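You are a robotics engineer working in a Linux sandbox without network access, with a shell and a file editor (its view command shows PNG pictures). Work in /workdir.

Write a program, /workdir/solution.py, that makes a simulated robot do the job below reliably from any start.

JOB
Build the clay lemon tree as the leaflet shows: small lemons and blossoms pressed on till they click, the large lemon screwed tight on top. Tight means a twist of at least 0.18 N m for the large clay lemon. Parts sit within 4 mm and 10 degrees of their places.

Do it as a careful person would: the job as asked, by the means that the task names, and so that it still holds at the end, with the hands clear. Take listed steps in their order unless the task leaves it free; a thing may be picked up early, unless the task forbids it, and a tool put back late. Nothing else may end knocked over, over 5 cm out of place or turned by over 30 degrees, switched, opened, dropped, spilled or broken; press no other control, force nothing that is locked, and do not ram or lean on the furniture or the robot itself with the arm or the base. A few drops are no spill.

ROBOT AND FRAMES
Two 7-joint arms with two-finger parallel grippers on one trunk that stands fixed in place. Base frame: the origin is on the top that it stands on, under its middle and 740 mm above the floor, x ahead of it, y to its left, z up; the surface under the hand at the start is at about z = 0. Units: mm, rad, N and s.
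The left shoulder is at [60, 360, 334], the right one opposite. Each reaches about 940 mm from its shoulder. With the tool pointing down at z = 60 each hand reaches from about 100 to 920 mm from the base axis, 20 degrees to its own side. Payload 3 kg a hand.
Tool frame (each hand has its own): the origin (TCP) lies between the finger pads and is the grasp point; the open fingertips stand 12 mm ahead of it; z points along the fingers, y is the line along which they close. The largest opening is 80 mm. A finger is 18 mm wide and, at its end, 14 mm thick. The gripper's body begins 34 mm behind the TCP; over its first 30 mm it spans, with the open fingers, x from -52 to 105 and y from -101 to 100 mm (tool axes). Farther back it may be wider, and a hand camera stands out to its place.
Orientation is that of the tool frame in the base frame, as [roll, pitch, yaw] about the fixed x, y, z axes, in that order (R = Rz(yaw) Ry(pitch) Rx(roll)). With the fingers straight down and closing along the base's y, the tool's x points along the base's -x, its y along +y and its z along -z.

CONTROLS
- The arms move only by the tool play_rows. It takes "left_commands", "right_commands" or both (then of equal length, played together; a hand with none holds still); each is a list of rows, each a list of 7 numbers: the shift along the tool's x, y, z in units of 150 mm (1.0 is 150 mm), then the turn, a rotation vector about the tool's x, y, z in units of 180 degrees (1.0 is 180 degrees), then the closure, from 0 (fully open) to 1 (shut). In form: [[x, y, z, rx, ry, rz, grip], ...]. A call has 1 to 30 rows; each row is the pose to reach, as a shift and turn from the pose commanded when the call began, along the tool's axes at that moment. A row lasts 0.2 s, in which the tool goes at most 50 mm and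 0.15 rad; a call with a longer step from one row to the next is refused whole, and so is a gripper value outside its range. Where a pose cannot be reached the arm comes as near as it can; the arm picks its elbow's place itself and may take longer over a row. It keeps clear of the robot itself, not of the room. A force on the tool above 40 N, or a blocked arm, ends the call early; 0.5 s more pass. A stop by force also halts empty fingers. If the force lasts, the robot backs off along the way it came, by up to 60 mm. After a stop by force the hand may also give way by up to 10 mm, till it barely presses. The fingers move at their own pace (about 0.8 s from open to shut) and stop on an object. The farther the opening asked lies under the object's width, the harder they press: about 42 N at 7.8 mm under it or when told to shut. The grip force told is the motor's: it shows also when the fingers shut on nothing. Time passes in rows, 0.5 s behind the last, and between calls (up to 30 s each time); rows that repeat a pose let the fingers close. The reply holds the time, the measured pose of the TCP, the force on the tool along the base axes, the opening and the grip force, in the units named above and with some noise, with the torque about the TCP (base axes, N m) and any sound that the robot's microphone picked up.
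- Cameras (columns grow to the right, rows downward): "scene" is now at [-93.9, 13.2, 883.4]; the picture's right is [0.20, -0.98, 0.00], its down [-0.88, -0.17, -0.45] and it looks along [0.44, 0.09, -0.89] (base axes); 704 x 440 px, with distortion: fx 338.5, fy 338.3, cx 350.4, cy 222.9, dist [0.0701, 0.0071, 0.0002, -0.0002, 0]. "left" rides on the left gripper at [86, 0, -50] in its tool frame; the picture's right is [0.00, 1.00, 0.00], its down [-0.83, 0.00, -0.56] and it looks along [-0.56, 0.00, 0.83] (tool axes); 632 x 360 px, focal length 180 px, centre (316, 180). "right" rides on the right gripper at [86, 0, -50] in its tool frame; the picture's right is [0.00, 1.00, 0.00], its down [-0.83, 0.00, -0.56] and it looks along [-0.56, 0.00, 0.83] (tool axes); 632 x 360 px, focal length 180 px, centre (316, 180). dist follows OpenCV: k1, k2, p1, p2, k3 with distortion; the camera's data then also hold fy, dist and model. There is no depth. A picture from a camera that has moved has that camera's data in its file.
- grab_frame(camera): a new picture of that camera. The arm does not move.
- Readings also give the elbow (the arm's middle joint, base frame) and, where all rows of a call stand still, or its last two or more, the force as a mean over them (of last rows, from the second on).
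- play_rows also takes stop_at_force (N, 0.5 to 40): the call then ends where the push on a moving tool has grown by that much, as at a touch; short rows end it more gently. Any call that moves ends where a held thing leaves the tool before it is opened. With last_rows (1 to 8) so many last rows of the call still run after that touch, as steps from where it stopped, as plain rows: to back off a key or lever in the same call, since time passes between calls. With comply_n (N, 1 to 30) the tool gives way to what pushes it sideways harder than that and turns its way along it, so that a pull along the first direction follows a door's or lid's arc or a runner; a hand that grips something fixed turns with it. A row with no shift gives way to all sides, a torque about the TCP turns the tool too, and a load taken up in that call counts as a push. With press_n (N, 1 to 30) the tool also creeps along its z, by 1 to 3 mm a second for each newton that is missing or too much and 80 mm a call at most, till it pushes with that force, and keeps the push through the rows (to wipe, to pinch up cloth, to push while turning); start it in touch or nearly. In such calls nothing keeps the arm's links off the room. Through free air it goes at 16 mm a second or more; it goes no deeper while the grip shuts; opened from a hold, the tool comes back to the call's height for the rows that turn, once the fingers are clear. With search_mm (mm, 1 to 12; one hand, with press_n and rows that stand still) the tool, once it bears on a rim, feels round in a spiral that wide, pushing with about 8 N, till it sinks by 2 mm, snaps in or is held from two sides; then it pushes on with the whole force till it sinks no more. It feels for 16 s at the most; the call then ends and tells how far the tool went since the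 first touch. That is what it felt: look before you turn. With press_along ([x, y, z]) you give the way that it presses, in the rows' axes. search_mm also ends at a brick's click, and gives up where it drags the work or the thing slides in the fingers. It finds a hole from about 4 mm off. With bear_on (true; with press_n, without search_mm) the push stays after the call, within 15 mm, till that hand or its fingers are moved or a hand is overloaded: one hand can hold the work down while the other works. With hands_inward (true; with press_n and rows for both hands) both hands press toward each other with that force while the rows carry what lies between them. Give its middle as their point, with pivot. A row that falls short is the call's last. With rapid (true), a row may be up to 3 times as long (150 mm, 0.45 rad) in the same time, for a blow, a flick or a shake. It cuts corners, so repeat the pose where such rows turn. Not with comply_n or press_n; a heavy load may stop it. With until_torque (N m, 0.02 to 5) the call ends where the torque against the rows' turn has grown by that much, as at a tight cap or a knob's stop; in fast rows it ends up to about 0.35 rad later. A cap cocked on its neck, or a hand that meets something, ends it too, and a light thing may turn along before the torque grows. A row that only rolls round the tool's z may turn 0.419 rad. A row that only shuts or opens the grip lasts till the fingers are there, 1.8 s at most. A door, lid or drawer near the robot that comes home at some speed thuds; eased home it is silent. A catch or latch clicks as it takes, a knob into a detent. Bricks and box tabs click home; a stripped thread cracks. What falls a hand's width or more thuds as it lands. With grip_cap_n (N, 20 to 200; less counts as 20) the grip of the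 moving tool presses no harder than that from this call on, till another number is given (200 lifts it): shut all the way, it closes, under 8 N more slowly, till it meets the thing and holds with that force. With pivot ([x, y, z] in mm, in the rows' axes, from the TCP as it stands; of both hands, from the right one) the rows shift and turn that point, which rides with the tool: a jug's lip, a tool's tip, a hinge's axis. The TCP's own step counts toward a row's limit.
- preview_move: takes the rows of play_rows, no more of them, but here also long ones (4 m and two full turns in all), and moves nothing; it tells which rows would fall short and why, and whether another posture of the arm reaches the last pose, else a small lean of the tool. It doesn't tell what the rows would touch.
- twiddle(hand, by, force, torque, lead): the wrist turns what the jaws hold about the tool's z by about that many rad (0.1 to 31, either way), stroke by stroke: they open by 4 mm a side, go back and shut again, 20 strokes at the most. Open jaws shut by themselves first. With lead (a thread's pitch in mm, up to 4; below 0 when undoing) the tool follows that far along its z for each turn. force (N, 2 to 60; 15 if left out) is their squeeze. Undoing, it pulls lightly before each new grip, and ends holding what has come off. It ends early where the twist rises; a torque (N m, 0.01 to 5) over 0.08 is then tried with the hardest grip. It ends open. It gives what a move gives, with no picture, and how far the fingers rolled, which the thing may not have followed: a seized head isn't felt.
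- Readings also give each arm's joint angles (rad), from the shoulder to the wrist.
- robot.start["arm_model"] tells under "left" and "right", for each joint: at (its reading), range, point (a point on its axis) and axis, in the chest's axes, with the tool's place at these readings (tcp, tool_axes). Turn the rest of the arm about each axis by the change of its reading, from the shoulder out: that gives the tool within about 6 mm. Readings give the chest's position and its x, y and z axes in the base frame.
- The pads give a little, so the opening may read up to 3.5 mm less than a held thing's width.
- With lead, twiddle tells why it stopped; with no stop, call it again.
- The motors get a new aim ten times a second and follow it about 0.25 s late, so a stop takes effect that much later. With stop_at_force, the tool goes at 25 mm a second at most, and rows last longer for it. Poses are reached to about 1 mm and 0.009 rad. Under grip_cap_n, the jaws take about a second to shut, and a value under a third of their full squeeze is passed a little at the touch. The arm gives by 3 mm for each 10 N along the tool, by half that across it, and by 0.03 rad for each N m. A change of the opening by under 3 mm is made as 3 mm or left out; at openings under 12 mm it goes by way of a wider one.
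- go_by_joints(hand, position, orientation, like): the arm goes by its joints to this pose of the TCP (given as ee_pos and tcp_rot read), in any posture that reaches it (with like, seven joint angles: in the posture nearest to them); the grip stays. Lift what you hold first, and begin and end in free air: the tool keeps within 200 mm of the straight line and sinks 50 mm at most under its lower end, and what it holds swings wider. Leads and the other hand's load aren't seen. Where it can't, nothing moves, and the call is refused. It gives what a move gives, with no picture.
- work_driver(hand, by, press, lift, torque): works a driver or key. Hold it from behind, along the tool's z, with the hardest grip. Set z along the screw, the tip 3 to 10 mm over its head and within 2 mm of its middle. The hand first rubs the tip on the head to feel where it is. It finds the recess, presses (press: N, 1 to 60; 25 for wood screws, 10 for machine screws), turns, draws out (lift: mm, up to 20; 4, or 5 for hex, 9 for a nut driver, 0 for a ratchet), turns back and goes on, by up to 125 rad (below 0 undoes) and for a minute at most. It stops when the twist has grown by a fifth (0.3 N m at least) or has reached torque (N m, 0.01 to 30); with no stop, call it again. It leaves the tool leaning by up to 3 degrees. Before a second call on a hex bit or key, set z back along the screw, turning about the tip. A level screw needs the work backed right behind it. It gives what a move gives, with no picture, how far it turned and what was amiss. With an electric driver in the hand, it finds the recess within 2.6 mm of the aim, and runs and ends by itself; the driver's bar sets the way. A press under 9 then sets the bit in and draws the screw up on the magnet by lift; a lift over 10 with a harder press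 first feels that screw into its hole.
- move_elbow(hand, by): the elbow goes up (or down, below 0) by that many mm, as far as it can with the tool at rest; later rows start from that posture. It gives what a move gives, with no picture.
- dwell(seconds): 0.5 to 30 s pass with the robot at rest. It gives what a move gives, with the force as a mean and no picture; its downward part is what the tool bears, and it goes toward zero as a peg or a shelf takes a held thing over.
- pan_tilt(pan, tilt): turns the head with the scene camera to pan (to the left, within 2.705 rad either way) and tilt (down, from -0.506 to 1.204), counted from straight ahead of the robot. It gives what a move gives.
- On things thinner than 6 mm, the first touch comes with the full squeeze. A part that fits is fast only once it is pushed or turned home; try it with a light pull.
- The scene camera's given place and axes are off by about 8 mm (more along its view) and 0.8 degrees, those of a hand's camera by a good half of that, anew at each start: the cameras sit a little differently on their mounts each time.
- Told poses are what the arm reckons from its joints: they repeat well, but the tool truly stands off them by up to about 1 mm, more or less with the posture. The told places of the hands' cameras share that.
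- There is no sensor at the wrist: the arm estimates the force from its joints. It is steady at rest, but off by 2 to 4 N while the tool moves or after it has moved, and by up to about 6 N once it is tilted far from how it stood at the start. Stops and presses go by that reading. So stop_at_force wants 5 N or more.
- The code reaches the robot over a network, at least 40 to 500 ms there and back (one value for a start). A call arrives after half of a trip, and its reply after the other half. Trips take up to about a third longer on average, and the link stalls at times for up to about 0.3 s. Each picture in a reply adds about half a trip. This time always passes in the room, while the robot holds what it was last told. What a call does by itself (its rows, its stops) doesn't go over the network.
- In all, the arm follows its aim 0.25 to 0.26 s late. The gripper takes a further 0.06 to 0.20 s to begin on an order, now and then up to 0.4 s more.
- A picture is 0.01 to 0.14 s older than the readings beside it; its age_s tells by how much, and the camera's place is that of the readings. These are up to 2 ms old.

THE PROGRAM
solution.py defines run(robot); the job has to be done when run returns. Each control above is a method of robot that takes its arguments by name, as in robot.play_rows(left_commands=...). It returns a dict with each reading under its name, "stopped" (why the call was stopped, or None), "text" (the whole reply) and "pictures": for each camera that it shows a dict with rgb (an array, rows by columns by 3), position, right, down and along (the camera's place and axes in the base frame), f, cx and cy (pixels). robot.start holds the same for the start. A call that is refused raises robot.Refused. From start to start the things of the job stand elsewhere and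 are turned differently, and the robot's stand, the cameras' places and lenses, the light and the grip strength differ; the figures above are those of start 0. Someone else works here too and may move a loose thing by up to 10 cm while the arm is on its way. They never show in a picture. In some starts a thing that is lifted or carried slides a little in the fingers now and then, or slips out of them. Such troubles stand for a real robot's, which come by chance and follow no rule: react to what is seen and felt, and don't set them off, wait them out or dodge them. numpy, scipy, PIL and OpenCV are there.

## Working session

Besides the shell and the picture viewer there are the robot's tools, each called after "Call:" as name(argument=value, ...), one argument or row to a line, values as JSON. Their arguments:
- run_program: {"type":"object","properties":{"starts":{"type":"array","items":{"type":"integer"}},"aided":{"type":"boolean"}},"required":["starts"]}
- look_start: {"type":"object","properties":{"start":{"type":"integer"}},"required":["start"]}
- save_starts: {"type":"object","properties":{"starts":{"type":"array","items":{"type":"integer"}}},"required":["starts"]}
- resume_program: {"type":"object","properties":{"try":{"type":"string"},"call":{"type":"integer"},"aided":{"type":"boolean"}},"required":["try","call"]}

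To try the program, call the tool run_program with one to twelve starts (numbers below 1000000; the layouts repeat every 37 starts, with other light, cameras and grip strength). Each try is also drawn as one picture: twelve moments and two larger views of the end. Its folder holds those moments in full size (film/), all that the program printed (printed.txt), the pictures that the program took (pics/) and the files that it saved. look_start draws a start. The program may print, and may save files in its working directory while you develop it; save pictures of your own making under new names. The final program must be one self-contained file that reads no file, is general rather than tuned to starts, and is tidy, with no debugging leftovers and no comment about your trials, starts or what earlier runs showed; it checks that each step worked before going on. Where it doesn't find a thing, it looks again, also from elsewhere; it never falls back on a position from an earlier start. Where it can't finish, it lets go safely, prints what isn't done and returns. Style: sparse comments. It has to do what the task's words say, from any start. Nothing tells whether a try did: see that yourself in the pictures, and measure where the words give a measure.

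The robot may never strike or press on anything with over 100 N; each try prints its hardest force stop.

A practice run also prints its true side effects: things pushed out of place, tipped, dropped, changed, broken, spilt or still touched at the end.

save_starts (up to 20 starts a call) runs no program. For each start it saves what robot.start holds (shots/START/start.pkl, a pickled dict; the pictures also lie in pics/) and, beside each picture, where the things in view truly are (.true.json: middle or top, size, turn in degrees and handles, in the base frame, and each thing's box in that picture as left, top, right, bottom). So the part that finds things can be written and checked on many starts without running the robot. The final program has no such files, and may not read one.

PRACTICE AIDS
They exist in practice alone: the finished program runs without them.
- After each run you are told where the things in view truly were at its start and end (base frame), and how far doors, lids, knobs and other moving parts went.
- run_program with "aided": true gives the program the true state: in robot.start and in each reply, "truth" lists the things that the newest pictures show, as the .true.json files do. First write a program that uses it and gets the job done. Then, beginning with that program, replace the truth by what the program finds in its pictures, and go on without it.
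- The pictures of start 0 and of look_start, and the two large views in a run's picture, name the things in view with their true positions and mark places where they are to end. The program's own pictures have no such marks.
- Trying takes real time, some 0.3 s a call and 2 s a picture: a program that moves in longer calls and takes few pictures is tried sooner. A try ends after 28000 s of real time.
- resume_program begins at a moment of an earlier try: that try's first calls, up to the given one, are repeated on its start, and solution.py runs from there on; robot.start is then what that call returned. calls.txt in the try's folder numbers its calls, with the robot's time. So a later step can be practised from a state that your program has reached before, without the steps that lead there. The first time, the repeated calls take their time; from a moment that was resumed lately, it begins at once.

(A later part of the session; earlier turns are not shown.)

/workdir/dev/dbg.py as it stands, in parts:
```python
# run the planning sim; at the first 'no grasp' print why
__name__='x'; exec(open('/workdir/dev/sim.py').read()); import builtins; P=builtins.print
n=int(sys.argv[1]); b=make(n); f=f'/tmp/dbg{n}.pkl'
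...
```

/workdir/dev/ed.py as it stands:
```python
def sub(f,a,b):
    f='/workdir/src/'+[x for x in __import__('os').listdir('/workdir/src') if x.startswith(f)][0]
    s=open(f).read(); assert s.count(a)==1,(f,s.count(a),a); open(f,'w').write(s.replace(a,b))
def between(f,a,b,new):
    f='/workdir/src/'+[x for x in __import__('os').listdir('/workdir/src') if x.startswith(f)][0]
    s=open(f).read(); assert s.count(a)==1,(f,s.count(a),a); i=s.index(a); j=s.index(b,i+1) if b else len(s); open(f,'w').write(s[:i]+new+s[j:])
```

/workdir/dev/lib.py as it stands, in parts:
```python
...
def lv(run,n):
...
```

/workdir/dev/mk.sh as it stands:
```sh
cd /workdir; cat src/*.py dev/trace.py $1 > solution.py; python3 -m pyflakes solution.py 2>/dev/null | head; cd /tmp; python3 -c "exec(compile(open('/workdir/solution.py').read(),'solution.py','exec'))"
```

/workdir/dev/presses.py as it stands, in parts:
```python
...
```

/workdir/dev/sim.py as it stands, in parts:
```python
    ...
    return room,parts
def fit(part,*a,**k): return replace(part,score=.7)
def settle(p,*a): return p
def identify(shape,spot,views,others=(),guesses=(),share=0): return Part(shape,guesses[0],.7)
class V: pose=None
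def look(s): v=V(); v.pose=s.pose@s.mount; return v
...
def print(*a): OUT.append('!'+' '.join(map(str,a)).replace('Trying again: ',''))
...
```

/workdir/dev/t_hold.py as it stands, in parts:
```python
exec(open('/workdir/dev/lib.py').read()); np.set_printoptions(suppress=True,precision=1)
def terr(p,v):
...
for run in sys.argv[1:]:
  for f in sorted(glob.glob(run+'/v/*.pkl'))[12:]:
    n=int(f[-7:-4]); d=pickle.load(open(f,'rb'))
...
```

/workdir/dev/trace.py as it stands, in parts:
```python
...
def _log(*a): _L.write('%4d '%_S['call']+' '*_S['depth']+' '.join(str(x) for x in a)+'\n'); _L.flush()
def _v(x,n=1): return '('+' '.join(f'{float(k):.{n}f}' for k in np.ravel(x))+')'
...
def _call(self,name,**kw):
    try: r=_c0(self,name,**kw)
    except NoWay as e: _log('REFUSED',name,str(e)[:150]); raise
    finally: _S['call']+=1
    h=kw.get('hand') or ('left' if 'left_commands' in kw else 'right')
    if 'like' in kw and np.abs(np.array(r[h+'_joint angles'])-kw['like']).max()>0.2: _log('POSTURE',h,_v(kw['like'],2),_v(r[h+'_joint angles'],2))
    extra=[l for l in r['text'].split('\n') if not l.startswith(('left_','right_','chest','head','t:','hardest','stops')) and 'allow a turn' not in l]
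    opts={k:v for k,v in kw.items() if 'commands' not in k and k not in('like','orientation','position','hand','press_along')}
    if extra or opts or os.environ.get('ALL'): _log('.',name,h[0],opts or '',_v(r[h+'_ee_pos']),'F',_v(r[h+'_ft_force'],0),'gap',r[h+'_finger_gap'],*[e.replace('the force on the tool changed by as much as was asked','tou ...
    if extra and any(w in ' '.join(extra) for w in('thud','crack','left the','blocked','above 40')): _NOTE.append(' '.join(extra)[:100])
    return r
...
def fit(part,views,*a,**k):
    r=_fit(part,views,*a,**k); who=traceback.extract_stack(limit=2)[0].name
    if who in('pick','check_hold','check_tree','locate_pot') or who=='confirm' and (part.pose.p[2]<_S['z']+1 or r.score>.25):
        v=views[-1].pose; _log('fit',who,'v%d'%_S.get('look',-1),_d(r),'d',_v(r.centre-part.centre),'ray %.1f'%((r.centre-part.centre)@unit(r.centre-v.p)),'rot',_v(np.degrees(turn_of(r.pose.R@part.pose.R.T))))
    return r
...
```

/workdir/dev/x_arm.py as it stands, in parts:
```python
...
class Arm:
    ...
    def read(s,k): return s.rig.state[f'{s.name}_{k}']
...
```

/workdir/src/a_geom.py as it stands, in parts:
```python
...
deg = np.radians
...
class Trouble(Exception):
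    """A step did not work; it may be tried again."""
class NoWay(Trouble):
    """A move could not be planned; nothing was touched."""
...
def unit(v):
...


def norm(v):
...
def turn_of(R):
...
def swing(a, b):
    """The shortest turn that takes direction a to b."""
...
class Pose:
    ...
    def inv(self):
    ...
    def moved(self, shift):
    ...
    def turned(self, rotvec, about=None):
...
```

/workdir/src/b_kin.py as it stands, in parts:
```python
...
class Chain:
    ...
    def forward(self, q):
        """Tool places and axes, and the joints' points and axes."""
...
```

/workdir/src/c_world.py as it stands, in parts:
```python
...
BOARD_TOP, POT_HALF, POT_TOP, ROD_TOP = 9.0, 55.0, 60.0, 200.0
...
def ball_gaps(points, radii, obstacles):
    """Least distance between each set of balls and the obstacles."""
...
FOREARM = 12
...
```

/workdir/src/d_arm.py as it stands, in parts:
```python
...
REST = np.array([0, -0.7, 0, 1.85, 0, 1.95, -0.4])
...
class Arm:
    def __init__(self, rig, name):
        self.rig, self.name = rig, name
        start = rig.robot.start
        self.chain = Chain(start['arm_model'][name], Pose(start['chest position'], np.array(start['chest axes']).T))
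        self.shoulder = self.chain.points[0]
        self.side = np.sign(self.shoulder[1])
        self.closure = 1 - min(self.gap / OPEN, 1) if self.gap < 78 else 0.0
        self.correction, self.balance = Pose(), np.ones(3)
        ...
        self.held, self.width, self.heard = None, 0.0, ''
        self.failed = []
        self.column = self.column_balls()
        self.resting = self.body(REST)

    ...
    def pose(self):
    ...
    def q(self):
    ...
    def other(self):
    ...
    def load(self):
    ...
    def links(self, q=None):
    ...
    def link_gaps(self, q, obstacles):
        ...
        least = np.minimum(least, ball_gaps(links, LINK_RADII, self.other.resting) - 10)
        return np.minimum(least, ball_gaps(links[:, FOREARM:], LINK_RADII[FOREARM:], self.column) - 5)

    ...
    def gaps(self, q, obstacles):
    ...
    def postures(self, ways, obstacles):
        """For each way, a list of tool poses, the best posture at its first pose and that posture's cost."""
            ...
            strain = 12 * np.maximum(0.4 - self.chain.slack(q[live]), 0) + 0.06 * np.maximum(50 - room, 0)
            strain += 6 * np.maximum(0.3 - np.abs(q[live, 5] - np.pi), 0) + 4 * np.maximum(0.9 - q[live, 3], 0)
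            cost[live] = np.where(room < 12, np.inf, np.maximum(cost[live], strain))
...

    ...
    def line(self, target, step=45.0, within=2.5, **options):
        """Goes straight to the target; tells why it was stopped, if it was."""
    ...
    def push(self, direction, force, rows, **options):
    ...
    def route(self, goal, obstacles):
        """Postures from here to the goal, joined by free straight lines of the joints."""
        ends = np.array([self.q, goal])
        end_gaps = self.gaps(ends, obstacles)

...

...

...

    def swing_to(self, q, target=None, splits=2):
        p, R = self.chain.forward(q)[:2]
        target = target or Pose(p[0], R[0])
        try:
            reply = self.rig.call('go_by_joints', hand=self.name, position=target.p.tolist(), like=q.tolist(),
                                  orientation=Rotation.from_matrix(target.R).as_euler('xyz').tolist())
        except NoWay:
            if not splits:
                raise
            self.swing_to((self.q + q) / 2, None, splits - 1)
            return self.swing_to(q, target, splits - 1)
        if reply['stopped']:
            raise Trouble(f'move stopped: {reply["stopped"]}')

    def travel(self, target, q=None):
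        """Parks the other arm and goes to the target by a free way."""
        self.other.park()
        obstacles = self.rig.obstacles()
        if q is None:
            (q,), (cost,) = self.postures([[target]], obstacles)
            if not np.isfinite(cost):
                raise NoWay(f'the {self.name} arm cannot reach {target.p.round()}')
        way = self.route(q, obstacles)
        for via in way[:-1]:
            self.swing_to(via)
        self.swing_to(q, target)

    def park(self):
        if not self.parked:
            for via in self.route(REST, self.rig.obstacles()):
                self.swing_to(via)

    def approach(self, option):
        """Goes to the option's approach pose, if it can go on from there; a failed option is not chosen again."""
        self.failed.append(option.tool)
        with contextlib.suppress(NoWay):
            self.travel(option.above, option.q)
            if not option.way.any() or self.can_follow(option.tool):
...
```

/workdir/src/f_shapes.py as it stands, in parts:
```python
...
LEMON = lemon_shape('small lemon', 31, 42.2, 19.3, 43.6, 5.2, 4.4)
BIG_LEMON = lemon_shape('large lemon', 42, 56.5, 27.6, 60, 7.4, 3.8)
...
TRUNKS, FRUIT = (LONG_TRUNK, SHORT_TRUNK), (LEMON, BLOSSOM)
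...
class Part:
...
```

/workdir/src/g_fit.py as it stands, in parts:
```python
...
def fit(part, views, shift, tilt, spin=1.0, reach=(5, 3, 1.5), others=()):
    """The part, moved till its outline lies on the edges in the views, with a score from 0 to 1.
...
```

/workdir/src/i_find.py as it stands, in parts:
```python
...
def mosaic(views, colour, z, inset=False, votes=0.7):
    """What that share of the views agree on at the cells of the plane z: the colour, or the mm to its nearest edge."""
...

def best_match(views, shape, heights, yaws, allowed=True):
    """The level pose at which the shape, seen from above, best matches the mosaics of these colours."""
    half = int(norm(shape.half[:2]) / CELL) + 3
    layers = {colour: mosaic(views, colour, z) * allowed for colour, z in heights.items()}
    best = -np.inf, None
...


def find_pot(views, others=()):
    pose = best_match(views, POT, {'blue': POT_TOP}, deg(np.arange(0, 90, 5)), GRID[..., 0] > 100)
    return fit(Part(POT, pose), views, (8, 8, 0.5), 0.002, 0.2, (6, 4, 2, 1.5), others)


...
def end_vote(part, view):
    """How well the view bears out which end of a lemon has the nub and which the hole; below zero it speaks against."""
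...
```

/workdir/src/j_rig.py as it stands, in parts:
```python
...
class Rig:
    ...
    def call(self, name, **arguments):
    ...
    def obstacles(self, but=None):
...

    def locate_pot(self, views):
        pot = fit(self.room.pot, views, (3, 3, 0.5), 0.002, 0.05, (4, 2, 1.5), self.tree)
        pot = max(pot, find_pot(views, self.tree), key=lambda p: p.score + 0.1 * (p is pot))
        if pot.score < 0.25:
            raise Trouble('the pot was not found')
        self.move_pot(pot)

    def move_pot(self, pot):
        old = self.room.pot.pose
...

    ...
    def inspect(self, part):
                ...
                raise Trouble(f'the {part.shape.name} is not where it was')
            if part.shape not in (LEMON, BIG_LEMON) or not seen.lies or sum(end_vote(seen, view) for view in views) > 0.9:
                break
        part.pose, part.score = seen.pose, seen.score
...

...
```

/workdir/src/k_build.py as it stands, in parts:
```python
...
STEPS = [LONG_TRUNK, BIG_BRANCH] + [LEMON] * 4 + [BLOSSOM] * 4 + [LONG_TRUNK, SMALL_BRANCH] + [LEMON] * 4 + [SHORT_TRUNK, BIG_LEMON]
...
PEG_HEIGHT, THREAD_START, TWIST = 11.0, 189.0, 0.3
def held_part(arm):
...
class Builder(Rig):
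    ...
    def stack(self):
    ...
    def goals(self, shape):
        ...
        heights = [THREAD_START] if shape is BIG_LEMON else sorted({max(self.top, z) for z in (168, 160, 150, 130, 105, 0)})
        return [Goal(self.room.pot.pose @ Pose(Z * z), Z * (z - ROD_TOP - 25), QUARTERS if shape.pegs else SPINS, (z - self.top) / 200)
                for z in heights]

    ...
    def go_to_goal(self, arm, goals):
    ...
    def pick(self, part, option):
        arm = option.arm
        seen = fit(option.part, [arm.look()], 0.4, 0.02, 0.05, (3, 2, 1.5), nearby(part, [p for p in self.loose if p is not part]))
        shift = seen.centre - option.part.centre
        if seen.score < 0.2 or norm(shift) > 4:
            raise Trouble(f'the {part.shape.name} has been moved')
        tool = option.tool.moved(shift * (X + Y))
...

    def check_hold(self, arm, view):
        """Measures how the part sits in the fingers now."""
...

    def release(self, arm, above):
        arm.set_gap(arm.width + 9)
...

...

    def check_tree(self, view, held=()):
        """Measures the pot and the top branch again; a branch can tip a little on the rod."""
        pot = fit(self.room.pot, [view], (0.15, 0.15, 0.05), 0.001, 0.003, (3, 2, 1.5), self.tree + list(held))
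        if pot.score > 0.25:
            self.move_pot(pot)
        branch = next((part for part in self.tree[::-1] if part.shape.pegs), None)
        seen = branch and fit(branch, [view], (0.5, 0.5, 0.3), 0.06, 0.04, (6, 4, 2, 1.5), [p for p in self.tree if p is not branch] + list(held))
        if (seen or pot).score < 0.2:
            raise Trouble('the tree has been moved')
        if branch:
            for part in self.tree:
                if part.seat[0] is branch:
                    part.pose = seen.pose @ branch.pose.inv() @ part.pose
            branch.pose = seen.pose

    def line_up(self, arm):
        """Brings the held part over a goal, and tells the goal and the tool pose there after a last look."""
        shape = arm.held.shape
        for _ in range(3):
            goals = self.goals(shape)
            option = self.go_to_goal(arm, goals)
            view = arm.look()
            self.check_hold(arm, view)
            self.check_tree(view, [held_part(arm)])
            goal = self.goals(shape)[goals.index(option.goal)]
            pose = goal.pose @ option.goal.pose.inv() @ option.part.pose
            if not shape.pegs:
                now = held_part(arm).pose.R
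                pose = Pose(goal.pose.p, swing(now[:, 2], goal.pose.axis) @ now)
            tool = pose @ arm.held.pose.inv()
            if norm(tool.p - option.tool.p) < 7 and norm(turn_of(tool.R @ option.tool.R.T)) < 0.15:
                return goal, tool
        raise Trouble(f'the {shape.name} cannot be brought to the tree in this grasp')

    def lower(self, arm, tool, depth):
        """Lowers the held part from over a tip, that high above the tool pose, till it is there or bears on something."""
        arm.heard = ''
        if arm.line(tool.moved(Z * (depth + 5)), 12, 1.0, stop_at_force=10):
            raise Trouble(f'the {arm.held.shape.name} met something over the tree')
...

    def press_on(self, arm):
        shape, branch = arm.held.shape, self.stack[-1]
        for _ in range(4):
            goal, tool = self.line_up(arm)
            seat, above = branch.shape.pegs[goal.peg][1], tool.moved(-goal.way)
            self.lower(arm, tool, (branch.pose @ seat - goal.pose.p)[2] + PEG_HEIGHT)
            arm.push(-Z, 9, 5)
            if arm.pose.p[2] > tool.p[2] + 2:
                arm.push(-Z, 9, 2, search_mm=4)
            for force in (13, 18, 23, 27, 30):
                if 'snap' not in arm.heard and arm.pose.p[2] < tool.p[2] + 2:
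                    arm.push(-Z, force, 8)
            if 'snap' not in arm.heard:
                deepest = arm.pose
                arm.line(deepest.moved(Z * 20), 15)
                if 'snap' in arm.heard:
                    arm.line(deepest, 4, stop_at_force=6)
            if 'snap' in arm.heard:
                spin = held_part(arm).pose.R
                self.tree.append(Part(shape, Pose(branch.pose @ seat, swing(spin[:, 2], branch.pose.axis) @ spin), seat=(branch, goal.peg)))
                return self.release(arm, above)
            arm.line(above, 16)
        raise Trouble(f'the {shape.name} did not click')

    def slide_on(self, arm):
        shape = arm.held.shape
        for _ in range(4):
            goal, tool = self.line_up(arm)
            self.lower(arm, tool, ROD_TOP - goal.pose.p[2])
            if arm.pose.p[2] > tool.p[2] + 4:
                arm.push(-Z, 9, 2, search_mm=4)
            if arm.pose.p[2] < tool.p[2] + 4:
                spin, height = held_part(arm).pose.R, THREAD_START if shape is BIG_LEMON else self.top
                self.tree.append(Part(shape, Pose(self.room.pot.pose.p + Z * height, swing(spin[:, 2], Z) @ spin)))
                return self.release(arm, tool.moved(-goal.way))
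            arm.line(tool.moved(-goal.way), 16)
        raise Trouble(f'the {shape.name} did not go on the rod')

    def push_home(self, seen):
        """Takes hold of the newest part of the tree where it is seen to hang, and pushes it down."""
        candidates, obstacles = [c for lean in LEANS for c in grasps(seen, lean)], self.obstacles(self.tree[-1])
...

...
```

```bash
cd /workdir; python3 - <<'E'
exec(open('dev/ed.py').read())
sub('d',"        self.failed = []\n","        self.failed, self.refused = [], []\n")
sub('d','''        return np.minimum(least, ball_gaps(links[:, FOREARM:]''','''        for posture in self.refused:
            least[np.abs(q - posture)[:, :6].max(1) < 0.2] = -np.inf
        return np.minimum(least, ball_gaps(links[:, FOREARM:]''')
sub('d',"+ 4 * np.maximum(0.9 - q[live, 3], 0)","+ 4 * np.maximum(0.9 - q[live, 3], 0) + 15 * np.maximum(q[live, 3] - 2.72, 0)")
between('d','    def swing_to(','    def approach(','''    def swing_to(self, q, target=None, splits=2):
        """Goes straight by the joints; a posture that the robot refuses is noted."""
        p, R = self.chain.forward(q)[:2]
        target = target or Pose(p[0], R[0])
        try:
            reply = self.rig.call('go_by_joints', hand=self.name, position=target.p.tolist(), like=q.tolist(),
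                                  orientation=Rotation.from_matrix(target.R).as_euler('xyz').tolist())
        except NoWay:
            if splits:
                return self.swing_to((self.q + q) / 2, None, splits - 1) and self.swing_to(q, target, splits - 1)
            self.refused += [q] * (np.abs(q - REST).max() > 0.4)
            return False
        if reply['stopped']:
            raise Trouble(f'move stopped: {reply["stopped"]}')
        return True

    def go_round(self, q, target=None):
        way = self.route(q, self.rig.obstacles())
        return all(self.swing_to(via) for via in way[:-1]) and self.swing_to(q, target)

    def travel(self, target, q=None, then=None):
        """Parks the other arm and goes to the target by a free way, in a posture from which it can go on."""
        self.other.park()
        for attempt in range(3):
            if q is None or attempt:
                (q,), (cost,) = self.postures([[target, then or target]], self.rig.obstacles())
                if not np.isfinite(cost):
                    break
            if self.go_round(q, target):
                return
        raise NoWay(f'the {self.name} arm cannot reach {target.p.round()}')

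    def park(self):
        if not self.parked and not any(self.go_round(REST) for _ in range(4)):
            raise NoWay(f'the {self.name} arm cannot be parked')

''')
sub('d',"self.travel(option.above, option.q)","self.travel(option.above, option.q, option.tool)")
sub('d',"end_gaps = self.gaps(ends, obstacles)","end_gaps = np.maximum(self.gaps(ends, obstacles), -60)")
sub('d','''            least[np.abs(q - posture)[:, :6].max(1) < 0.2] = -np.inf''','''            least[np.abs(q - posture)[:, :6].max(1) < min(0.2, np.abs(self.q - posture)[:6].max() - 0.02)] = -np.inf''')
sub('d',"end_gaps = np.maximum(self.gaps(ends, obstacles), -60)","end_gaps = self.gaps(ends, obstacles)")
sub('i','def best_match(views, shape, heights, yaws, allowed=True):','def best_match(views, shape, heights, yaws, allowed=True, votes=0.7):')
sub('i','mosaic(views, colour, z) * allowed','mosaic(views, colour, z, votes=votes) * allowed')
sub('i',"GRID[..., 0] > 100)","GRID[..., 0] > 100, 0.4 if len(others) > 1 else 0.7)")
E
cat > /tmp/x.py <<'E'
exec(open('/workdir/dev/lib.py').read())
vs=[lv('runs/026_start0',n) for n in range(133,145)]; pot=vs[0].parts['pot'][0]; tree=vs[0].parts['tree']
for sh in((0,0,0),(60,40,0)):
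    tr=[replace(p,pose=p.pose.moved(sh)) for p in tree]
    p=find_pot(vs,tr); print(p.pose.p,np.degrees(p.pose.yaw),p.score)
p=fit(pot,vs,(8,8,.5),.002,.2,(10,7,4,2,1.5),tree); print(p.pose.p,np.degrees(p.pose.yaw),p.score)
for run in sys.argv[1:]:
  for f in sorted(glob.glob(run+'/v/*.pkl'))[12:]:
    n=int(f[-7:-4]); d=pickle.load(open(f,'rb'))
    if any(k[0]=='held' and 'lemon' in k[1] for k in d['parts']): v=lv(run,n); print(n,'%.1f'%end_vote(v.parts['held'][0],v),end='; ')
E
python3 /tmp/x.py runs/025* runs/026*
```

```text
[277.49732007  57.1308556    0.55214216] 2.3190802696556125 0.5190477501760904
[277.56956453  57.20066336   0.47616286] 2.53007551675749 0.24001513177362557
[277.50185675  57.27194034   0.75186159] 2.309079367517864 0.5197058014803662
22 1.0; 26 0.0; 35 -0.0; 40 0.0; 45 1.0; 50 1.0; 24 -0.1; 28 0.0; 37 -0.6; 42 0.0; 47 1.0; 52 0.2; 68 0.1; 105 1.0; 110 1.0; 114 1.0; 115 1.0; 122 0.0; 126 -1.0; 127 -1.0; 128 -1.0; 129 -1.0; 130 -1.0; 131 -1.0; 132 -1.0; 24 1.0; 33 0.8; 38 -0.3; 43 0.1; 48 1.0; 100 0.7; 107 0.0; 112 0.3; 119 0.1; 123 1.0; 133 1.0; 134 1.0; 150 -0.7; 
```

```bash
cd /workdir; python3 - <<'E'
exec(open('dev/ed.py').read())
between('j','    def locate_pot(','    def move_pot(','''    def locate_pot(self, views):
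        near = fit(self.room.pot, views, (8, 8, 0.5), 0.002, 0.2, (10, 7, 4, 2, 1.5), self.tree)
        pot = max(near, find_pot(views, self.tree), key=lambda p: p.score + 0.1 * (p is near))
        if pot.score < 0.15:
            raise Trouble('the pot was not found')
        self.move_pot(pot)

''')
between('k','    def check_hold(','    def release(','''    def check_hold(self, arm, view, keen=False):
        """Measures how the part sits in the fingers now. Of a round one, the camera sees only a slide across its sight."""
        part = held_part(arm)
        if arm.gap < arm.width - 6:
            raise Trouble(f'the {part.shape.name} has slipped out')
        if end_vote(part, view) < -0.85:
            arm.held = arm.held.flipped
            raise Trouble(f'the {part.shape.name} is held the wrong way round')
        if part.shape.pegs or part.shape in TRUNKS:
            kept, slid = fit(part, [view], 0.2, 0.01, 0.01, (2, 1.5)), fit(part, [view], 2.0, 0.15, 0.1, (8, 6, 4, 2.5, 1.5))
            if slid.score > max(0.35, kept.score + (0 if keen else 0.15)):
                arm.held.pose = arm.pose.inv() @ slid.pose
            return
        slid = fit(part, [view], 3.0, 0.01, 0.03, (7, 4, 2.5, 1.5))
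        across = unit(np.cross(part.centre - view.pose.p, arm.pose.R[:, 1]))
        slide = (slid.centre - part.centre) @ across
        if slid.score > 0.2 and (keen or abs(slide) > part.shape.width / 15):
            arm.held.pose = arm.pose.inv() @ part.pose.moved(across * slide)

''')
between('k','    def check_tree(','    def lower(','''    def check_tree(self, view, held=()):
        """Measures the pot and the top branch again; a branch can tip and turn a little on the rod."""
        seen = fit(self.room.pot, [view], (0.15, 0.15, 0.05), 0.001, 0.003, (3, 2, 1.5), self.tree + list(held))
        if seen.score > 0.25:
            self.move_pot(seen)
        branch = next((part for part in self.tree[::-1] if part.shape.pegs), None)
        if branch:
            others = [part for part in self.tree if part is not branch] + list(held)
            seen = max((fit(replace(branch, pose=branch.pose.turned(Z * spin)), [view], (0.5, 0.5, 0.3), 0.06, 0.04, (6, 4, 2, 1.5), others)
                        for spin in deg([0, 9, -9])), key=lambda p: p.score)
        if seen.score < (0.2 if len(self.tree) < len(STEPS) - 2 else 0.1):
            raise Trouble('the tree has been moved')
        if branch:
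            for part in self.tree:
                if part.seat[0] is branch:
                    part.pose = seen.pose @ branch.pose.inv() @ part.pose
            branch.pose = seen.pose

    def line_up(self, arm, again):
        """Brings the held part over a goal, and tells the goal and the tool pose there after a last look."""
        shape = arm.held.shape
        for _ in range(3):
            goals = self.goals(shape)
            option = self.go_to_goal(arm, goals)
            view = arm.look()
            self.check_hold(arm, view, again)
            self.check_tree(view, [held_part(arm)])
            goal = self.goals(shape)[goals.index(option.goal)]
            pose = goal.pose @ option.goal.pose.inv() @ option.part.pose
            if not shape.pegs:
                now = held_part(arm).pose.R
                pose = Pose(goal.pose.p, swing(now[:, 2], goal.pose.axis) @ now)
            tool = pose @ arm.held.pose.inv()
            if norm(tool.p - option.tool.p) < 5 and norm(turn_of(tool.R @ option.tool.R.T)) < 0.12:
                return goal, tool
        raise Trouble(f'the {shape.name} cannot be brought to the tree in this grasp')

''')
between('k','    def press_on(','    def push_home(','''    def press_on(self, arm):
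        shape, branch = arm.held.shape, self.stack[-1]
        for again in (False, True, True):
            goal, tool = self.line_up(arm, again)
            seat, above = branch.shape.pegs[goal.peg][1], tool.moved(-goal.way)
            self.lower(arm, tool, (branch.pose @ seat - goal.pose.p)[2] + PEG_HEIGHT)
            arm.push(-Z, 9, 5)
            if arm.pose.p[2] > tool.p[2] + 2.5:
                arm.push(-Z, 9, 2, search_mm=4)
            for force in (13, 18, 23, 28):
                off = arm.pose.p - tool.p
                if 'snap' in arm.heard or norm(off[:2]) > 6 or not -14 < off[2] < 4 or arm.push(-Z, force, 8)['stopped']:
                    break
            if 'snap' not in arm.heard:
                deepest = arm.pose
                arm.line(deepest.moved(Z * 20), 15)
                if 'snap' in arm.heard:
                    arm.line(deepest, 4, stop_at_force=6)
            if 'snap' in arm.heard:
                spin = held_part(arm).pose.R
                self.tree.append(Part(shape, Pose(branch.pose @ seat, swing(spin[:, 2], branch.pose.axis) @ spin), seat=(branch, goal.peg)))
                return self.release(arm, above)
            arm.line(above, 16, stop_at_force=20)
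        raise Trouble(f'the {shape.name} did not click')

    def slide_on(self, arm):
        shape = arm.held.shape
        for again in (False, True, True):
            goal, tool = self.line_up(arm, again)
            self.lower(arm, tool, ROD_TOP - goal.pose.p[2])
            if arm.pose.p[2] > tool.p[2] + 4:
                arm.push(-Z, 9, 2, search_mm=4)
            if arm.pose.p[2] < tool.p[2] + 4 and norm((arm.pose.p - tool.p)[:2]) < 6:
                spin, height = held_part(arm).pose.R, THREAD_START if shape is BIG_LEMON else self.top
                self.tree.append(Part(shape, Pose(self.room.pot.pose.p + Z * height, swing(spin[:, 2], Z) @ spin)))
                return self.release(arm, tool.moved(-goal.way))
            arm.line(arm.pose.moved(Z * (tool.p - goal.way - arm.pose.p)), 16, stop_at_force=20)
        raise Trouble(f'the {shape.name} did not go on the rod')

''')
sub('k',"(z - self.top) / 200)","(z - self.top) / 200 + 5 * (z > self.top + 75))")
sub('k','''        if seen.score < 0.2 or norm(shift) > 4:
            raise Trouble(f'the {part.shape.name} has been moved')''','''        if seen.score < 0.2 or norm(shift) > 4 or part.lies and end_vote(seen, view) < -0.85:
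            raise Trouble(f'the {part.shape.name} does not lie as it did')''')
sub('k','''        arm = option.arm
        seen = fit(option.part, [arm.look()], 0.4''','''        arm, view = option.arm, option.arm.look()
        seen = fit(option.part, [view], 0.4''')
sub('j',"            if part.shape not in (LEMON, BIG_LEMON) or not seen.lies or sum(end_vote(seen, view) for view in views) > 0.9:\n","            doubtful = part.shape in (LEMON, BIG_LEMON) and seen.lies and sum(end_vote(seen, view) for view in views) < 0.9\n            if len(views) > 1 and not doubtful:\n")
s=open('dev/trace.py').read().replace("_log('REFUSED',name,str(e)[:150])","_log('REFUSED',name,str(e)[9:40],*([kw['hand'],_v(self.state[kw['hand']+'_joint angles'],2),_v(kw['like'],2)] if 'like' in kw else []))")
s=s.replace("if who in('pick','check_hold','check_tree','locate_pot') or","if who=='<genexpr>' and part.shape.pegs and r.score>.1 or who in('pick','check_hold','check_tree','locate_pot') or").replace("or who=='confirm' and","or who in('confirm','<listcomp>') and")
open('dev/trace.py','w').write(s)
s=open('dev/sim.py').read().replace("def settle(p,*a): return p","def settle(p,*a): return p\ndef end_vote(*a): return 1").replace("def fit(part,*a,**k): return replace(part,score=.7)","def fit(part,*a,**k): return replace(part,score=.7)\nBuilder.check_tree=lambda *a:None")
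open('dev/sim.py','w').write(s)
E
sh dev/mk.sh; for n in 3; do cp runs/026_start$n/v/012.pkl dev/lay/$n.pkl; done; (python3 dev/sim.py 3 > /tmp/s1 2>&1 & python3 dev/sim.py 1 > /tmp/s2 2>&1; wait); cat /tmp/s1 /tmp/s2
```

```text
3 ok 88s 408c [b63R45c8>0] [ll83R-75c8>90] st1L15c10
FAKE: short left [367. 279. 299.]
FAKE: short left [367. 279. 299.]
1 ok 85s 411c [sl85L-90c8>90] sl101L-60c9 sl90L-75c10 [st88R75c13>30] [ll104R-120c2>90]
```

```bash
cd /workdir; sh dev/mk.sh; python3 -m py_compile solution.py && grep -c "def go_round\|def end_vote" solution.py; cat > dev/sum.sh <<'E'
# sum.sh RUN : the troubles of each try of a run
for d in /workdir/runs/$1_*; do echo "== $(basename $d)"; grep "^ *[0-9]* *! add\|! tighten\|! clear\|! free_hands\|BAD\|FAILED\|limit at\|blocked\|thud\|pop\|left the tool\|push_home\|Error" $d/log.txt | sed "s/ \+/ /g; s/'//g; s/play_rows //; s/ h-\?[0-9]* y-\?[0-9.]*//; s/small lemon/sl/; s/Trouble//; s/; the commanded.*//; s/ x([-0-9. ]*)//; s/(the readings.*//" | cut -c1-150 | head -${2:-14}; done
E
```

```text
2
```

Call:
run_program(
  starts=[1,2,4,10,12,15],
  aided=true,
)

```text
start 1: the program ran to its end; ended at 480 s after 321 calls; force stops 0; side effects: none; picture: runs/028_start1/film.png
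truly, at the start (base frame, mm): majolica pot middle [365.0, 68.0, 100.0], turned 174.0 degrees; long trunk piece middle [296.0, 443.0, 11.0], turned -9.0 degrees; long trunk piece middle [217.0, 324.0, 27.0], turned -91.0 degrees; short trunk piece middle [366.0, 431.0, 11.0], turned 5.0 degrees; large leafy branch middle [369.0, 293.0, 19.0], turned -91.0 degrees; small leafy branch middle [424.0, -316.0, 19.0], turned 77.0 degrees; small clay lemon middle [447.0, -85.0, 25.0], turned 77.0 degrees; small clay lemon middle [270.0, -178.0, 31.0], turned -90.0 degrees; small clay lemon middle [270.0, -236.0, 31.0], turned -90.0 degrees; small clay lemon middle [270.0, -294.0, 31.0], turned -90.0 degrees; white clay blossom middle [200.0, -83.0, 20.0], turned 85.0 degrees; white clay blossom middle [212.0, -178.0, 20.0], turned -90.0 degrees; white clay blossom middle [212.0, -236.0, 20.0], turned -90.0 degrees; white clay blossom middle [220.0, -312.0, 20.0], turned -33.0 degrees; small clay lemon middle [328.0, -120.0, 31.0], turned -90.0 degrees; small clay lemon middle [241.0, -140.0, 24.0], turned -130.0 degrees
truly, at the end (base frame, mm): majolica pot middle [365.0, 68.0, 100.0], turned 174.0 degrees; long trunk piece middle [296.0, 443.0, 11.0], turned -9.0 degrees; long trunk piece middle [365.0, 68.0, 78.0], turned -35.0 degrees; short trunk piece middle [366.0, 431.0, 11.0], turned 5.0 degrees; large leafy branch middle [365.0, 68.0, 106.0], turned -96.0 degrees; small leafy branch middle [424.0, -316.0, 19.0], turned 77.0 degrees; small clay lemon middle [331.0, -254.0, 25.0], turned -26.0 degrees; small clay lemon middle [321.0, 123.0, 127.0], turned -105.0 degrees; small clay lemon middle [311.0, 24.0, 127.0], turned -31.0 degrees; small clay lemon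 middle [420.0, 112.0, 127.0], turned -119.0 degrees; white clay blossom middle [439.0, 60.0, 116.0], turned 174.0 degrees; white clay blossom middle [358.0, -6.0, 116.0], turned -132.0 degrees; white clay blossom middle [213.0, -237.0, 20.0], turned -90.0 degrees; white clay blossom middle [220.0, -312.0, 20.0], turned -33.0 degrees; small clay lemon middle [328.0, -120.0, 31.0], turned -90.0 degrees; small clay lemon middle [241.0, -140.0, 24.0], turned -130.0 degrees
 line 553, in swing_to
    return self.swing_to((self.q + q) / 2, None, splits - 1) and self.swing_to(q, target, splits - 1)
                                                                 ~~~~~~~~~~~~~^^^^^^^^^^^^^^^^^^^^^^^
  File "solution.py", line 553, in swing_to
    return self.swing_to((self.q + q) / 2, None, splits - 1) and self.swing_to(q, target, splits - 1)
                                                                 ~~~~~~~~~~~~~^^^^^^^^^^^^^^^^^^^^^^^
  File "solution.py", line 554, in swing_to
    self.refused += [q] * (np.abs(q - REST).max() > 0.4)
                    ~~~~^~~~~~~~~~~~~~~~~~~~~~~~~~~~~~~~
TypeError: can't multiply sequence by non-int of type 'numpy.bool'

real 493 cpu 55 calls 320 looks 58 []

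start 2: the program ran to its end; ended at 729 s after 395 calls; force stops 0; side effects: none; picture: runs/028_start2/film.png
truly, at the start (base frame, mm): majolica pot middle [309.0, 25.0, 100.0], turned -162.0 degrees; long trunk piece middle [228.0, 406.0, 27.0], turned 92.0 degrees; long trunk piece middle [243.0, 316.0, 27.0], turned -111.0 degrees; short trunk piece middle [213.0, 264.0, 18.0], turned -91.0 degrees; large leafy branch middle [366.0, 291.0, 19.0], turned -91.0 degrees; small leafy branch middle [472.0, -270.0, 19.0], turned -81.0 degrees; small clay lemon middle [183.0, -352.0, 15.0], turned -125.0 degrees; small clay lemon middle [270.0, -178.0, 31.0], turned -90.0 degrees; small clay lemon middle [374.0, -303.0, 25.0], turned -145.0 degrees; small clay lemon middle [304.0, -317.0, 25.0], turned -1.0 degrees; white clay blossom middle [240.0, -121.0, 20.0], turned 125.0 degrees; white clay blossom middle [212.0, -178.0, 20.0], turned -90.0 degrees; white clay blossom middle [212.0, -236.0, 20.0], turned -90.0 degrees; white clay blossom middle [194.0, -283.0, 20.0], turned 100.0 degrees; small clay lemon middle [300.0, -105.0, 25.0], turned 82.0 degrees; small clay lemon middle [328.0, -178.0, 31.0], turned -90.0 degrees
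truly, at the end (base frame, mm): majolica pot middle [309.0, 25.0, 100.0], turned -162.0 degrees; long trunk piece middle [308.0, 25.0, 78.0], turned 70.0 degrees; long trunk piece middle [243.0, 316.0, 27.0], turned -111.0 degrees; short trunk piece middle [213.0, 264.0, 18.0], turned -91.0 degrees; large leafy branch middle [309.0, 25.0, 106.0], turned -162.0 degrees; small leafy branch middle [472.0, -270.0, 19.0], turned -81.0 degrees; small clay lemon middle [183.0, -352.0, 15.0], turned -125.0 degrees; small clay lemon middle [371.0, -7.0, 127.0], turned -120.0 degrees; small clay lemon middle [341.0, 87.0, 127.0], turned 44.0 degrees; small clay lemon middle [346.0, -269.0, 25.0], turned -25.0 degrees; white clay blossom middle [240.0, -121.0, 20.0], turned 125.0 degrees; white clay blossom middle [212.0, -178.0, 20.0], turned -90.0 degrees; white clay blossom middle [212.0, -236.0, 20.0], turned -90.0 degrees; white clay blossom middle [194.0, -283.0, 20.0], turned 101.0 degrees; small clay lemon middle [247.0, 57.0, 127.0], turned -135.0 degrees; small clay lemon middle [277.0, -38.0, 127.0], turned -106.0 degrees
Trying again: the small lemon cannot be brought to its place in this grasp
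 line 553, in swing_to
    return self.swing_to((self.q + q) / 2, None, splits - 1) and self.swing_to(q, target, splits - 1)
                                                                 ~~~~~~~~~~~~~^^^^^^^^^^^^^^^^^^^^^^^
  File "solution.py", line 553, in swing_to
    return self.swing_to((self.q + q) / 2, None, splits - 1) and self.swing_to(q, target, splits - 1)
                                                                 ~~~~~~~~~~~~~^^^^^^^^^^^^^^^^^^^^^^^
  File "solution.py", line 554, in swing_to
    self.refused += [q] * (np.abs(q - REST).max() > 0.4)
                    ~~~~^~~~~~~~~~~~~~~~~~~~~~~~~~~~~~~~
TypeError: can't multiply sequence by non-int of type 'numpy.bool'

real 673 cpu 88 calls 394 looks 75 []

start 4: the program ran to its end; ended at 710 s after 419 calls; force stops 0; side effects: none; picture: runs/028_start4/film.png
truly, at the start (base frame, mm): majolica pot middle [358.0, 79.0, 100.0], turned 162.0 degrees; long trunk piece middle [242.0, 303.0, 27.0], turned 64.0 degrees; long trunk piece middle [312.0, 428.0, 27.0], turned 97.0 degrees; short trunk piece middle [255.0, 374.0, 18.0], turned 106.0 degrees; large leafy branch middle [368.0, 308.0, 19.0], turned -91.0 degrees; small leafy branch middle [418.0, -306.0, 19.0], turned -66.0 degrees; small clay lemon middle [270.0, -120.0, 31.0], turned -90.0 degrees; small clay lemon middle [310.0, -187.0, 24.0], turned -14.0 degrees; small clay lemon middle [302.0, -244.0, 25.0], turned -92.0 degrees; small clay lemon middle [300.0, -296.0, 25.0], turned 143.0 degrees; white clay blossom middle [190.0, -94.0, 20.0], turned -107.0 degrees; white clay blossom middle [145.0, -189.0, 11.0], turned -80.0 degrees; white clay blossom middle [212.0, -236.0, 20.0], turned -90.0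 degrees; white clay blossom middle [161.0, -281.0, 10.0], turned 125.0 degrees; small clay lemon middle [349.0, -108.0, 25.0], turned 173.0 degrees; small clay lemon middle [440.0, -181.0, 25.0], turned -144.0 degrees
truly, at the end (base frame, mm): majolica pot middle [358.0, 79.0, 100.0], turned 162.0 degrees; long trunk piece middle [242.0, 303.0, 27.0], turned 64.0 degrees; short trunk piece middle [255.0, 374.0, 18.0], turned 106.0 degrees; large leafy branch middle [358.0, 79.0, 106.0], turned -107.0 degrees; small leafy branch middle [418.0, -306.0, 19.0], turned -66.0 degrees; small clay lemon middle [420.0, 112.0, 127.0], turned -119.0 degrees; small clay lemon middle [310.0, -187.0, 24.0], turned -14.0 degrees; small clay lemon middle [302.0, -244.0, 25.0], turned -92.0 degrees; small clay lemon middle [300.0, -296.0, 25.0], turned 143.0 degrees; white clay blossom middle [428.0, 57.0, 116.0], turned -12.0 degrees; white clay blossom middle [145.0, -189.0, 11.0], turned -80.0 degrees; white clay blossom middle [336.0, 9.0, 116.0], turned 2.0 degrees; white clay blossom middle [161.0, -281.0, 10.0], turned 125.0 degrees; small clay lemon middle [349.0, -108.0, 25.0], turned 173.0 degrees; small clay lemon middle [296.0, 47.0, 127.0], turned -105.0 degrees; small clay lemon middle [325.0, 141.0, 127.0], turned 15.0 degrees
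Trying again: the large lemon does not lie as it did
 line 553, in swing_to
    return self.swing_to((self.q + q) / 2, None, splits - 1) and self.swing_to(q, target, splits - 1)
                                                                 ~~~~~~~~~~~~~^^^^^^^^^^^^^^^^^^^^^^^
  File "solution.py", line 553, in swing_to
    return self.swing_to((self.q + q) / 2, None, splits - 1) and self.swing_to(q, target, splits - 1)
                                                                 ~~~~~~~~~~~~~^^^^^^^^^^^^^^^^^^^^^^^
  File "solution.py", line 554, in swing_to
    self.refused += [q] * (np.abs(q - REST).max() > 0.4)
                    ~~~~^~~~~~~~~~~~~~~~~~~~~~~~~~~~~~~~
TypeError: can't multiply sequence by non-int of type 'numpy.bool'

real 675 cpu 92 calls 418 looks 80 []

start 10: the program ran to its end; ended at 193 s after 120 calls; force stops 0; side effects: none; picture: runs/028_start10/film.png
truly, at the start (base frame, mm): majolica pot middle [303.0, 85.0, 100.0], turned -83.0 degrees; long trunk piece middle [199.0, 386.0, 27.0], turned -168.0 degrees; short trunk piece middle [186.0, 322.0, 18.0], turned -29.0 degrees; large leafy branch middle [321.0, 322.0, 19.0], turned -5.0 degrees; small leafy branch middle [415.0, -303.0, 19.0], turned 35.0 degrees; small clay lemon middle [104.0, -81.0, 15.0], turned -166.0 degrees; small clay lemon middle [220.0, -178.0, 31.0], turned -90.0 degrees; small clay lemon middle [220.0, -236.0, 31.0], turned -90.0 degrees; small clay lemon middle [277.0, -218.0, 25.0], turned 142.0 degrees; white clay blossom middle [162.0, -120.0, 20.0], turned -90.0 degrees; white clay blossom middle [141.0, -170.0, 20.0], turned -55.0 degrees; white clay blossom middle [162.0, -236.0, 20.0], turned -90.0 degrees;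 white clay blossom middle [164.0, -317.0, 20.0], turned 9.0 degrees; small clay lemon middle [251.0, -108.0, 25.0], turned -20.0 degrees; small clay lemon middle [397.0, -132.0, 25.0], turned 126.0 degrees; small clay lemon middle [336.0, -120.0, 31.0], turned -90.0 degrees
truly, at the end (base frame, mm): majolica pot middle [303.0, 85.0, 100.0], turned -83.0 degrees; long trunk piece middle [304.0, 85.0, 78.0], turned -101.0 degrees; long trunk piece middle [185.0, 452.0, 18.0], turned -158.0 degrees; short trunk piece middle [186.0, 322.0, 18.0], turned -29.0 degrees; large leafy branch middle [303.0, 85.0, 106.0], turned -83.0 degrees; small leafy branch middle [415.0, -303.0, 19.0], turned 35.0 degrees; small clay lemon middle [104.0, -81.0, 15.0], turned -166.0 degrees; small clay lemon middle [220.0, -178.0, 31.0], turned -90.0 degrees; small clay lemon middle [220.0, -236.0, 31.0], turned -90.0 degrees; small clay lemon middle [277.0, -218.0, 25.0], turned 142.0 degrees; white clay blossom middle [162.0, -120.0, 20.0], turned -90.0 degrees; white clay blossom middle [141.0, -170.0, 20.0], turned -55.0 degrees; white clay blossom middle [162.0, -236.0, 20.0], turned -90.0 degrees; white clay blossom middle [164.0, -317.0, 20.0], turned 9.0 degrees; small clay lemon middle [251.0, -108.0, 25.0], turned -20.0 degrees; small clay lemon middle [397.0, -132.0, 25.0], turned 126.0 degrees
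 line 553, in swing_to
    return self.swing_to((self.q + q) / 2, None, splits - 1) and self.swing_to(q, target, splits - 1)
                                                                 ~~~~~~~~~~~~~^^^^^^^^^^^^^^^^^^^^^^^
  File "solution.py", line 553, in swing_to
    return self.swing_to((self.q + q) / 2, None, splits - 1) and self.swing_to(q, target, splits - 1)
                                                                 ~~~~~~~~~~~~~^^^^^^^^^^^^^^^^^^^^^^^
  File "solution.py", line 554, in swing_to
    self.refused += [q] * (np.abs(q - REST).max() > 0.4)
                    ~~~~^~~~~~~~~~~~~~~~~~~~~~~~~~~~~~~~
TypeError: can't multiply sequence by non-int of type 'numpy.bool'

real 193 cpu 23 calls 119 looks 25 []

start 12: the program ran to its end; ended at 1080 s after 637 calls; force stops 1, the hardest at 218 N; side effects: none; picture: runs/028_start12/film.png
truly, at the start (base frame, mm): majolica pot middle [329.0, 46.0, 100.0], turned 168.0 degrees; long trunk piece middle [337.0, 447.0, 11.0], turned 0.0 degrees; long trunk piece middle [216.0, 332.0, 27.0], turned -90.0 degrees; short trunk piece middle [253.0, 274.0, 18.0], turned 40.0 degrees; large leafy branch middle [368.0, 303.0, 19.0], turned -90.0 degrees; small leafy branch middle [404.0, -312.0, 19.0], turned 146.0 degrees; small clay lemon middle [270.0, -120.0, 31.0], turned -90.0 degrees; small clay lemon middle [270.0, -178.0, 31.0], turned -90.0 degrees; small clay lemon middle [270.0, -236.0, 31.0], turned -90.0 degrees; small clay lemon middle [270.0, -294.0, 31.0], turned -90.0 degrees; white clay blossom middle [190.0, -92.0, 20.0], turned -19.0 degrees; white clay blossom middle [145.0, -165.0, 11.0], turned 14.0 degrees; white clay blossom middle [212.0, -236.0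, 20.0], turned -90.0 degrees; white clay blossom middle [212.0, -294.0, 20.0], turned -90.0 degrees; small clay lemon middle [452.0, -87.0, 25.0], turned 127.0 degrees; small clay lemon middle [328.0, -178.0, 31.0], turned -90.0 degrees
truly, at the end (base frame, mm): majolica pot middle [329.0, 46.0, 100.0], turned 168.0 degrees; long trunk piece middle [337.0, 447.0, 11.0], turned 0.0 degrees; short trunk piece middle [253.0, 274.0, 18.0], turned 40.0 degrees; large leafy branch middle [330.0, 45.0, 106.0], turned -103.0 degrees; small leafy branch middle [404.0, -312.0, 19.0], turned 146.0 degrees; small clay lemon middle [270.0, 8.0, 127.0], turned -32.0 degrees; small clay lemon middle [389.0, 83.0, 127.0], turned -30.0 degrees; small clay lemon middle [367.0, -14.0, 127.0], turned -120.0 degrees; small clay lemon middle [270.0, -294.0, 31.0], turned -90.0 degrees; white clay blossom middle [402.0, 29.0, 116.0], turned 27.0 degrees; white clay blossom middle [407.0, 391.0, 20.0], turned 44.0 degrees; white clay blossom middle [313.0, -27.0, 116.0], turned -106.0 degrees; white clay blossom middle [346.0, 117.0, 116.0], turned -121.0 degrees; small clay lemon middle [466.0, -406.0, 16.0], turned -115.0 degrees; small clay lemon middle [292.0, 105.0, 127.0], turned 15.0 degrees; small clay lemon middle [370.0, -117.0, 24.0], turned 6.0 degrees
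Trying again: the blossom does not lie as it did
Trying again: move stopped: stopped (left hand): the force on the tool passed its limit at 218 N (the readings are from after the stop); the commanded pose is now the measured one
Trying again: the blossom is not where it was
Not finished: too many tries failed. Still to do: blossom, long trunk piece, small branch, small lemon, small lemon, small lemon, small lemon, short trunk piece, large lemon, tightening the large lemon.
real 1075 cpu 245 calls 636 looks 137 []

start 15: the program ran to its end; ended at 1355 s after 827 calls; force stops 0; side effects: none; picture: runs/028_start15/film.png
truly, at the start (base frame, mm): majolica pot middle [365.0, 38.0, 100.0], turned -140.0 degrees; long trunk piece middle [223.0, 462.0, 18.0], turned -97.0 degrees; long trunk piece middle [256.0, 340.0, 27.0], turned -132.0 degrees; short trunk piece middle [269.0, 435.0, 13.0], turned -13.0 degrees; large leafy branch middle [400.0, 386.0, 19.0], turned -5.0 degrees; small leafy branch middle [414.0, -314.0, 19.0], turned 148.0 degrees; small clay lemon middle [271.0, -330.0, 25.0], turned 28.0 degrees; small clay lemon middle [438.0, -152.0, 25.0], turned 166.0 degrees; small clay lemon middle [270.0, -236.0, 31.0], turned -90.0 degrees; small clay lemon middle [197.0, -315.0, 25.0], turned -9.0 degrees; white clay blossom middle [162.0, -89.0, 10.0], turned 144.0 degrees; white clay blossom middle [212.0, -178.0, 20.0], turned -90.0 degrees; white clay blossom middle [264.0, -285.0, 20.0], turned -11.0 degrees; white clay blossom middle [259.0, -181.0, 20.0], turned -45.0 degrees; small clay lemon middle [245.0, -110.0, 25.0], turned 87.0 degrees; small clay lemon middle [328.0, -178.0, 31.0], turned -90.0 degrees
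truly, at the end (base frame, mm): majolica pot middle [365.0, 37.0, 100.0], turned -141.0 degrees; short trunk piece middle [365.0, 37.0, 177.0], turned -37.0 degrees; large leafy branch middle [366.0, 38.0, 106.0], turned -51.0 degrees; small leafy branch middle [366.0, 37.0, 160.0], turned 129.0 degrees; small clay lemon middle [395.0, 2.0, 181.0], turned -75.0 degrees; small clay lemon middle [336.0, 73.0, 181.0], turned 76.0 degrees; small clay lemon middle [359.0, -32.0, 127.0], turned -110.0 degrees; small clay lemon middle [330.0, 8.0, 181.0], turned -105.0 degrees; white clay blossom middle [319.0, 95.0, 116.0], turned -123.0 degrees; white clay blossom middle [423.0, 84.0, 116.0], turned -105.0 degrees; white clay blossom middle [308.0, -9.0, 116.0], turned 72.0 degrees; white clay blossom middle [413.0, -20.0, 116.0], turned -18.0 degrees; small clay lemon middle [296.0, 45.0, 127.0], turned 150.0 degrees; small clay lemon middle [435.0, 31.0, 127.0], turned -96.0 degrees; small clay lemon middle [401.0, 67.0, 181.0], turned 75.0 degrees; small clay lemon middle [373.0, 107.0, 127.0], turned -44.0 degrees
Trying again: the large lemon did not come up
Trying again: move stopped: stopped (right hand): the held thing left the tool; the commanded pose is now the measured one
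Trying again: the large lemon is not where it was
Not finished: too many tries failed. Still to do: large lemon, tightening the large lemon.
real 1287 cpu 135 calls 826 looks 150 ['stopped in row 4 (right hand): the held thing left the tool; the commanded pose is now the measured ', 'stopped (right hand): the held thing left the tool; the commanded pose is now the measured one']
```

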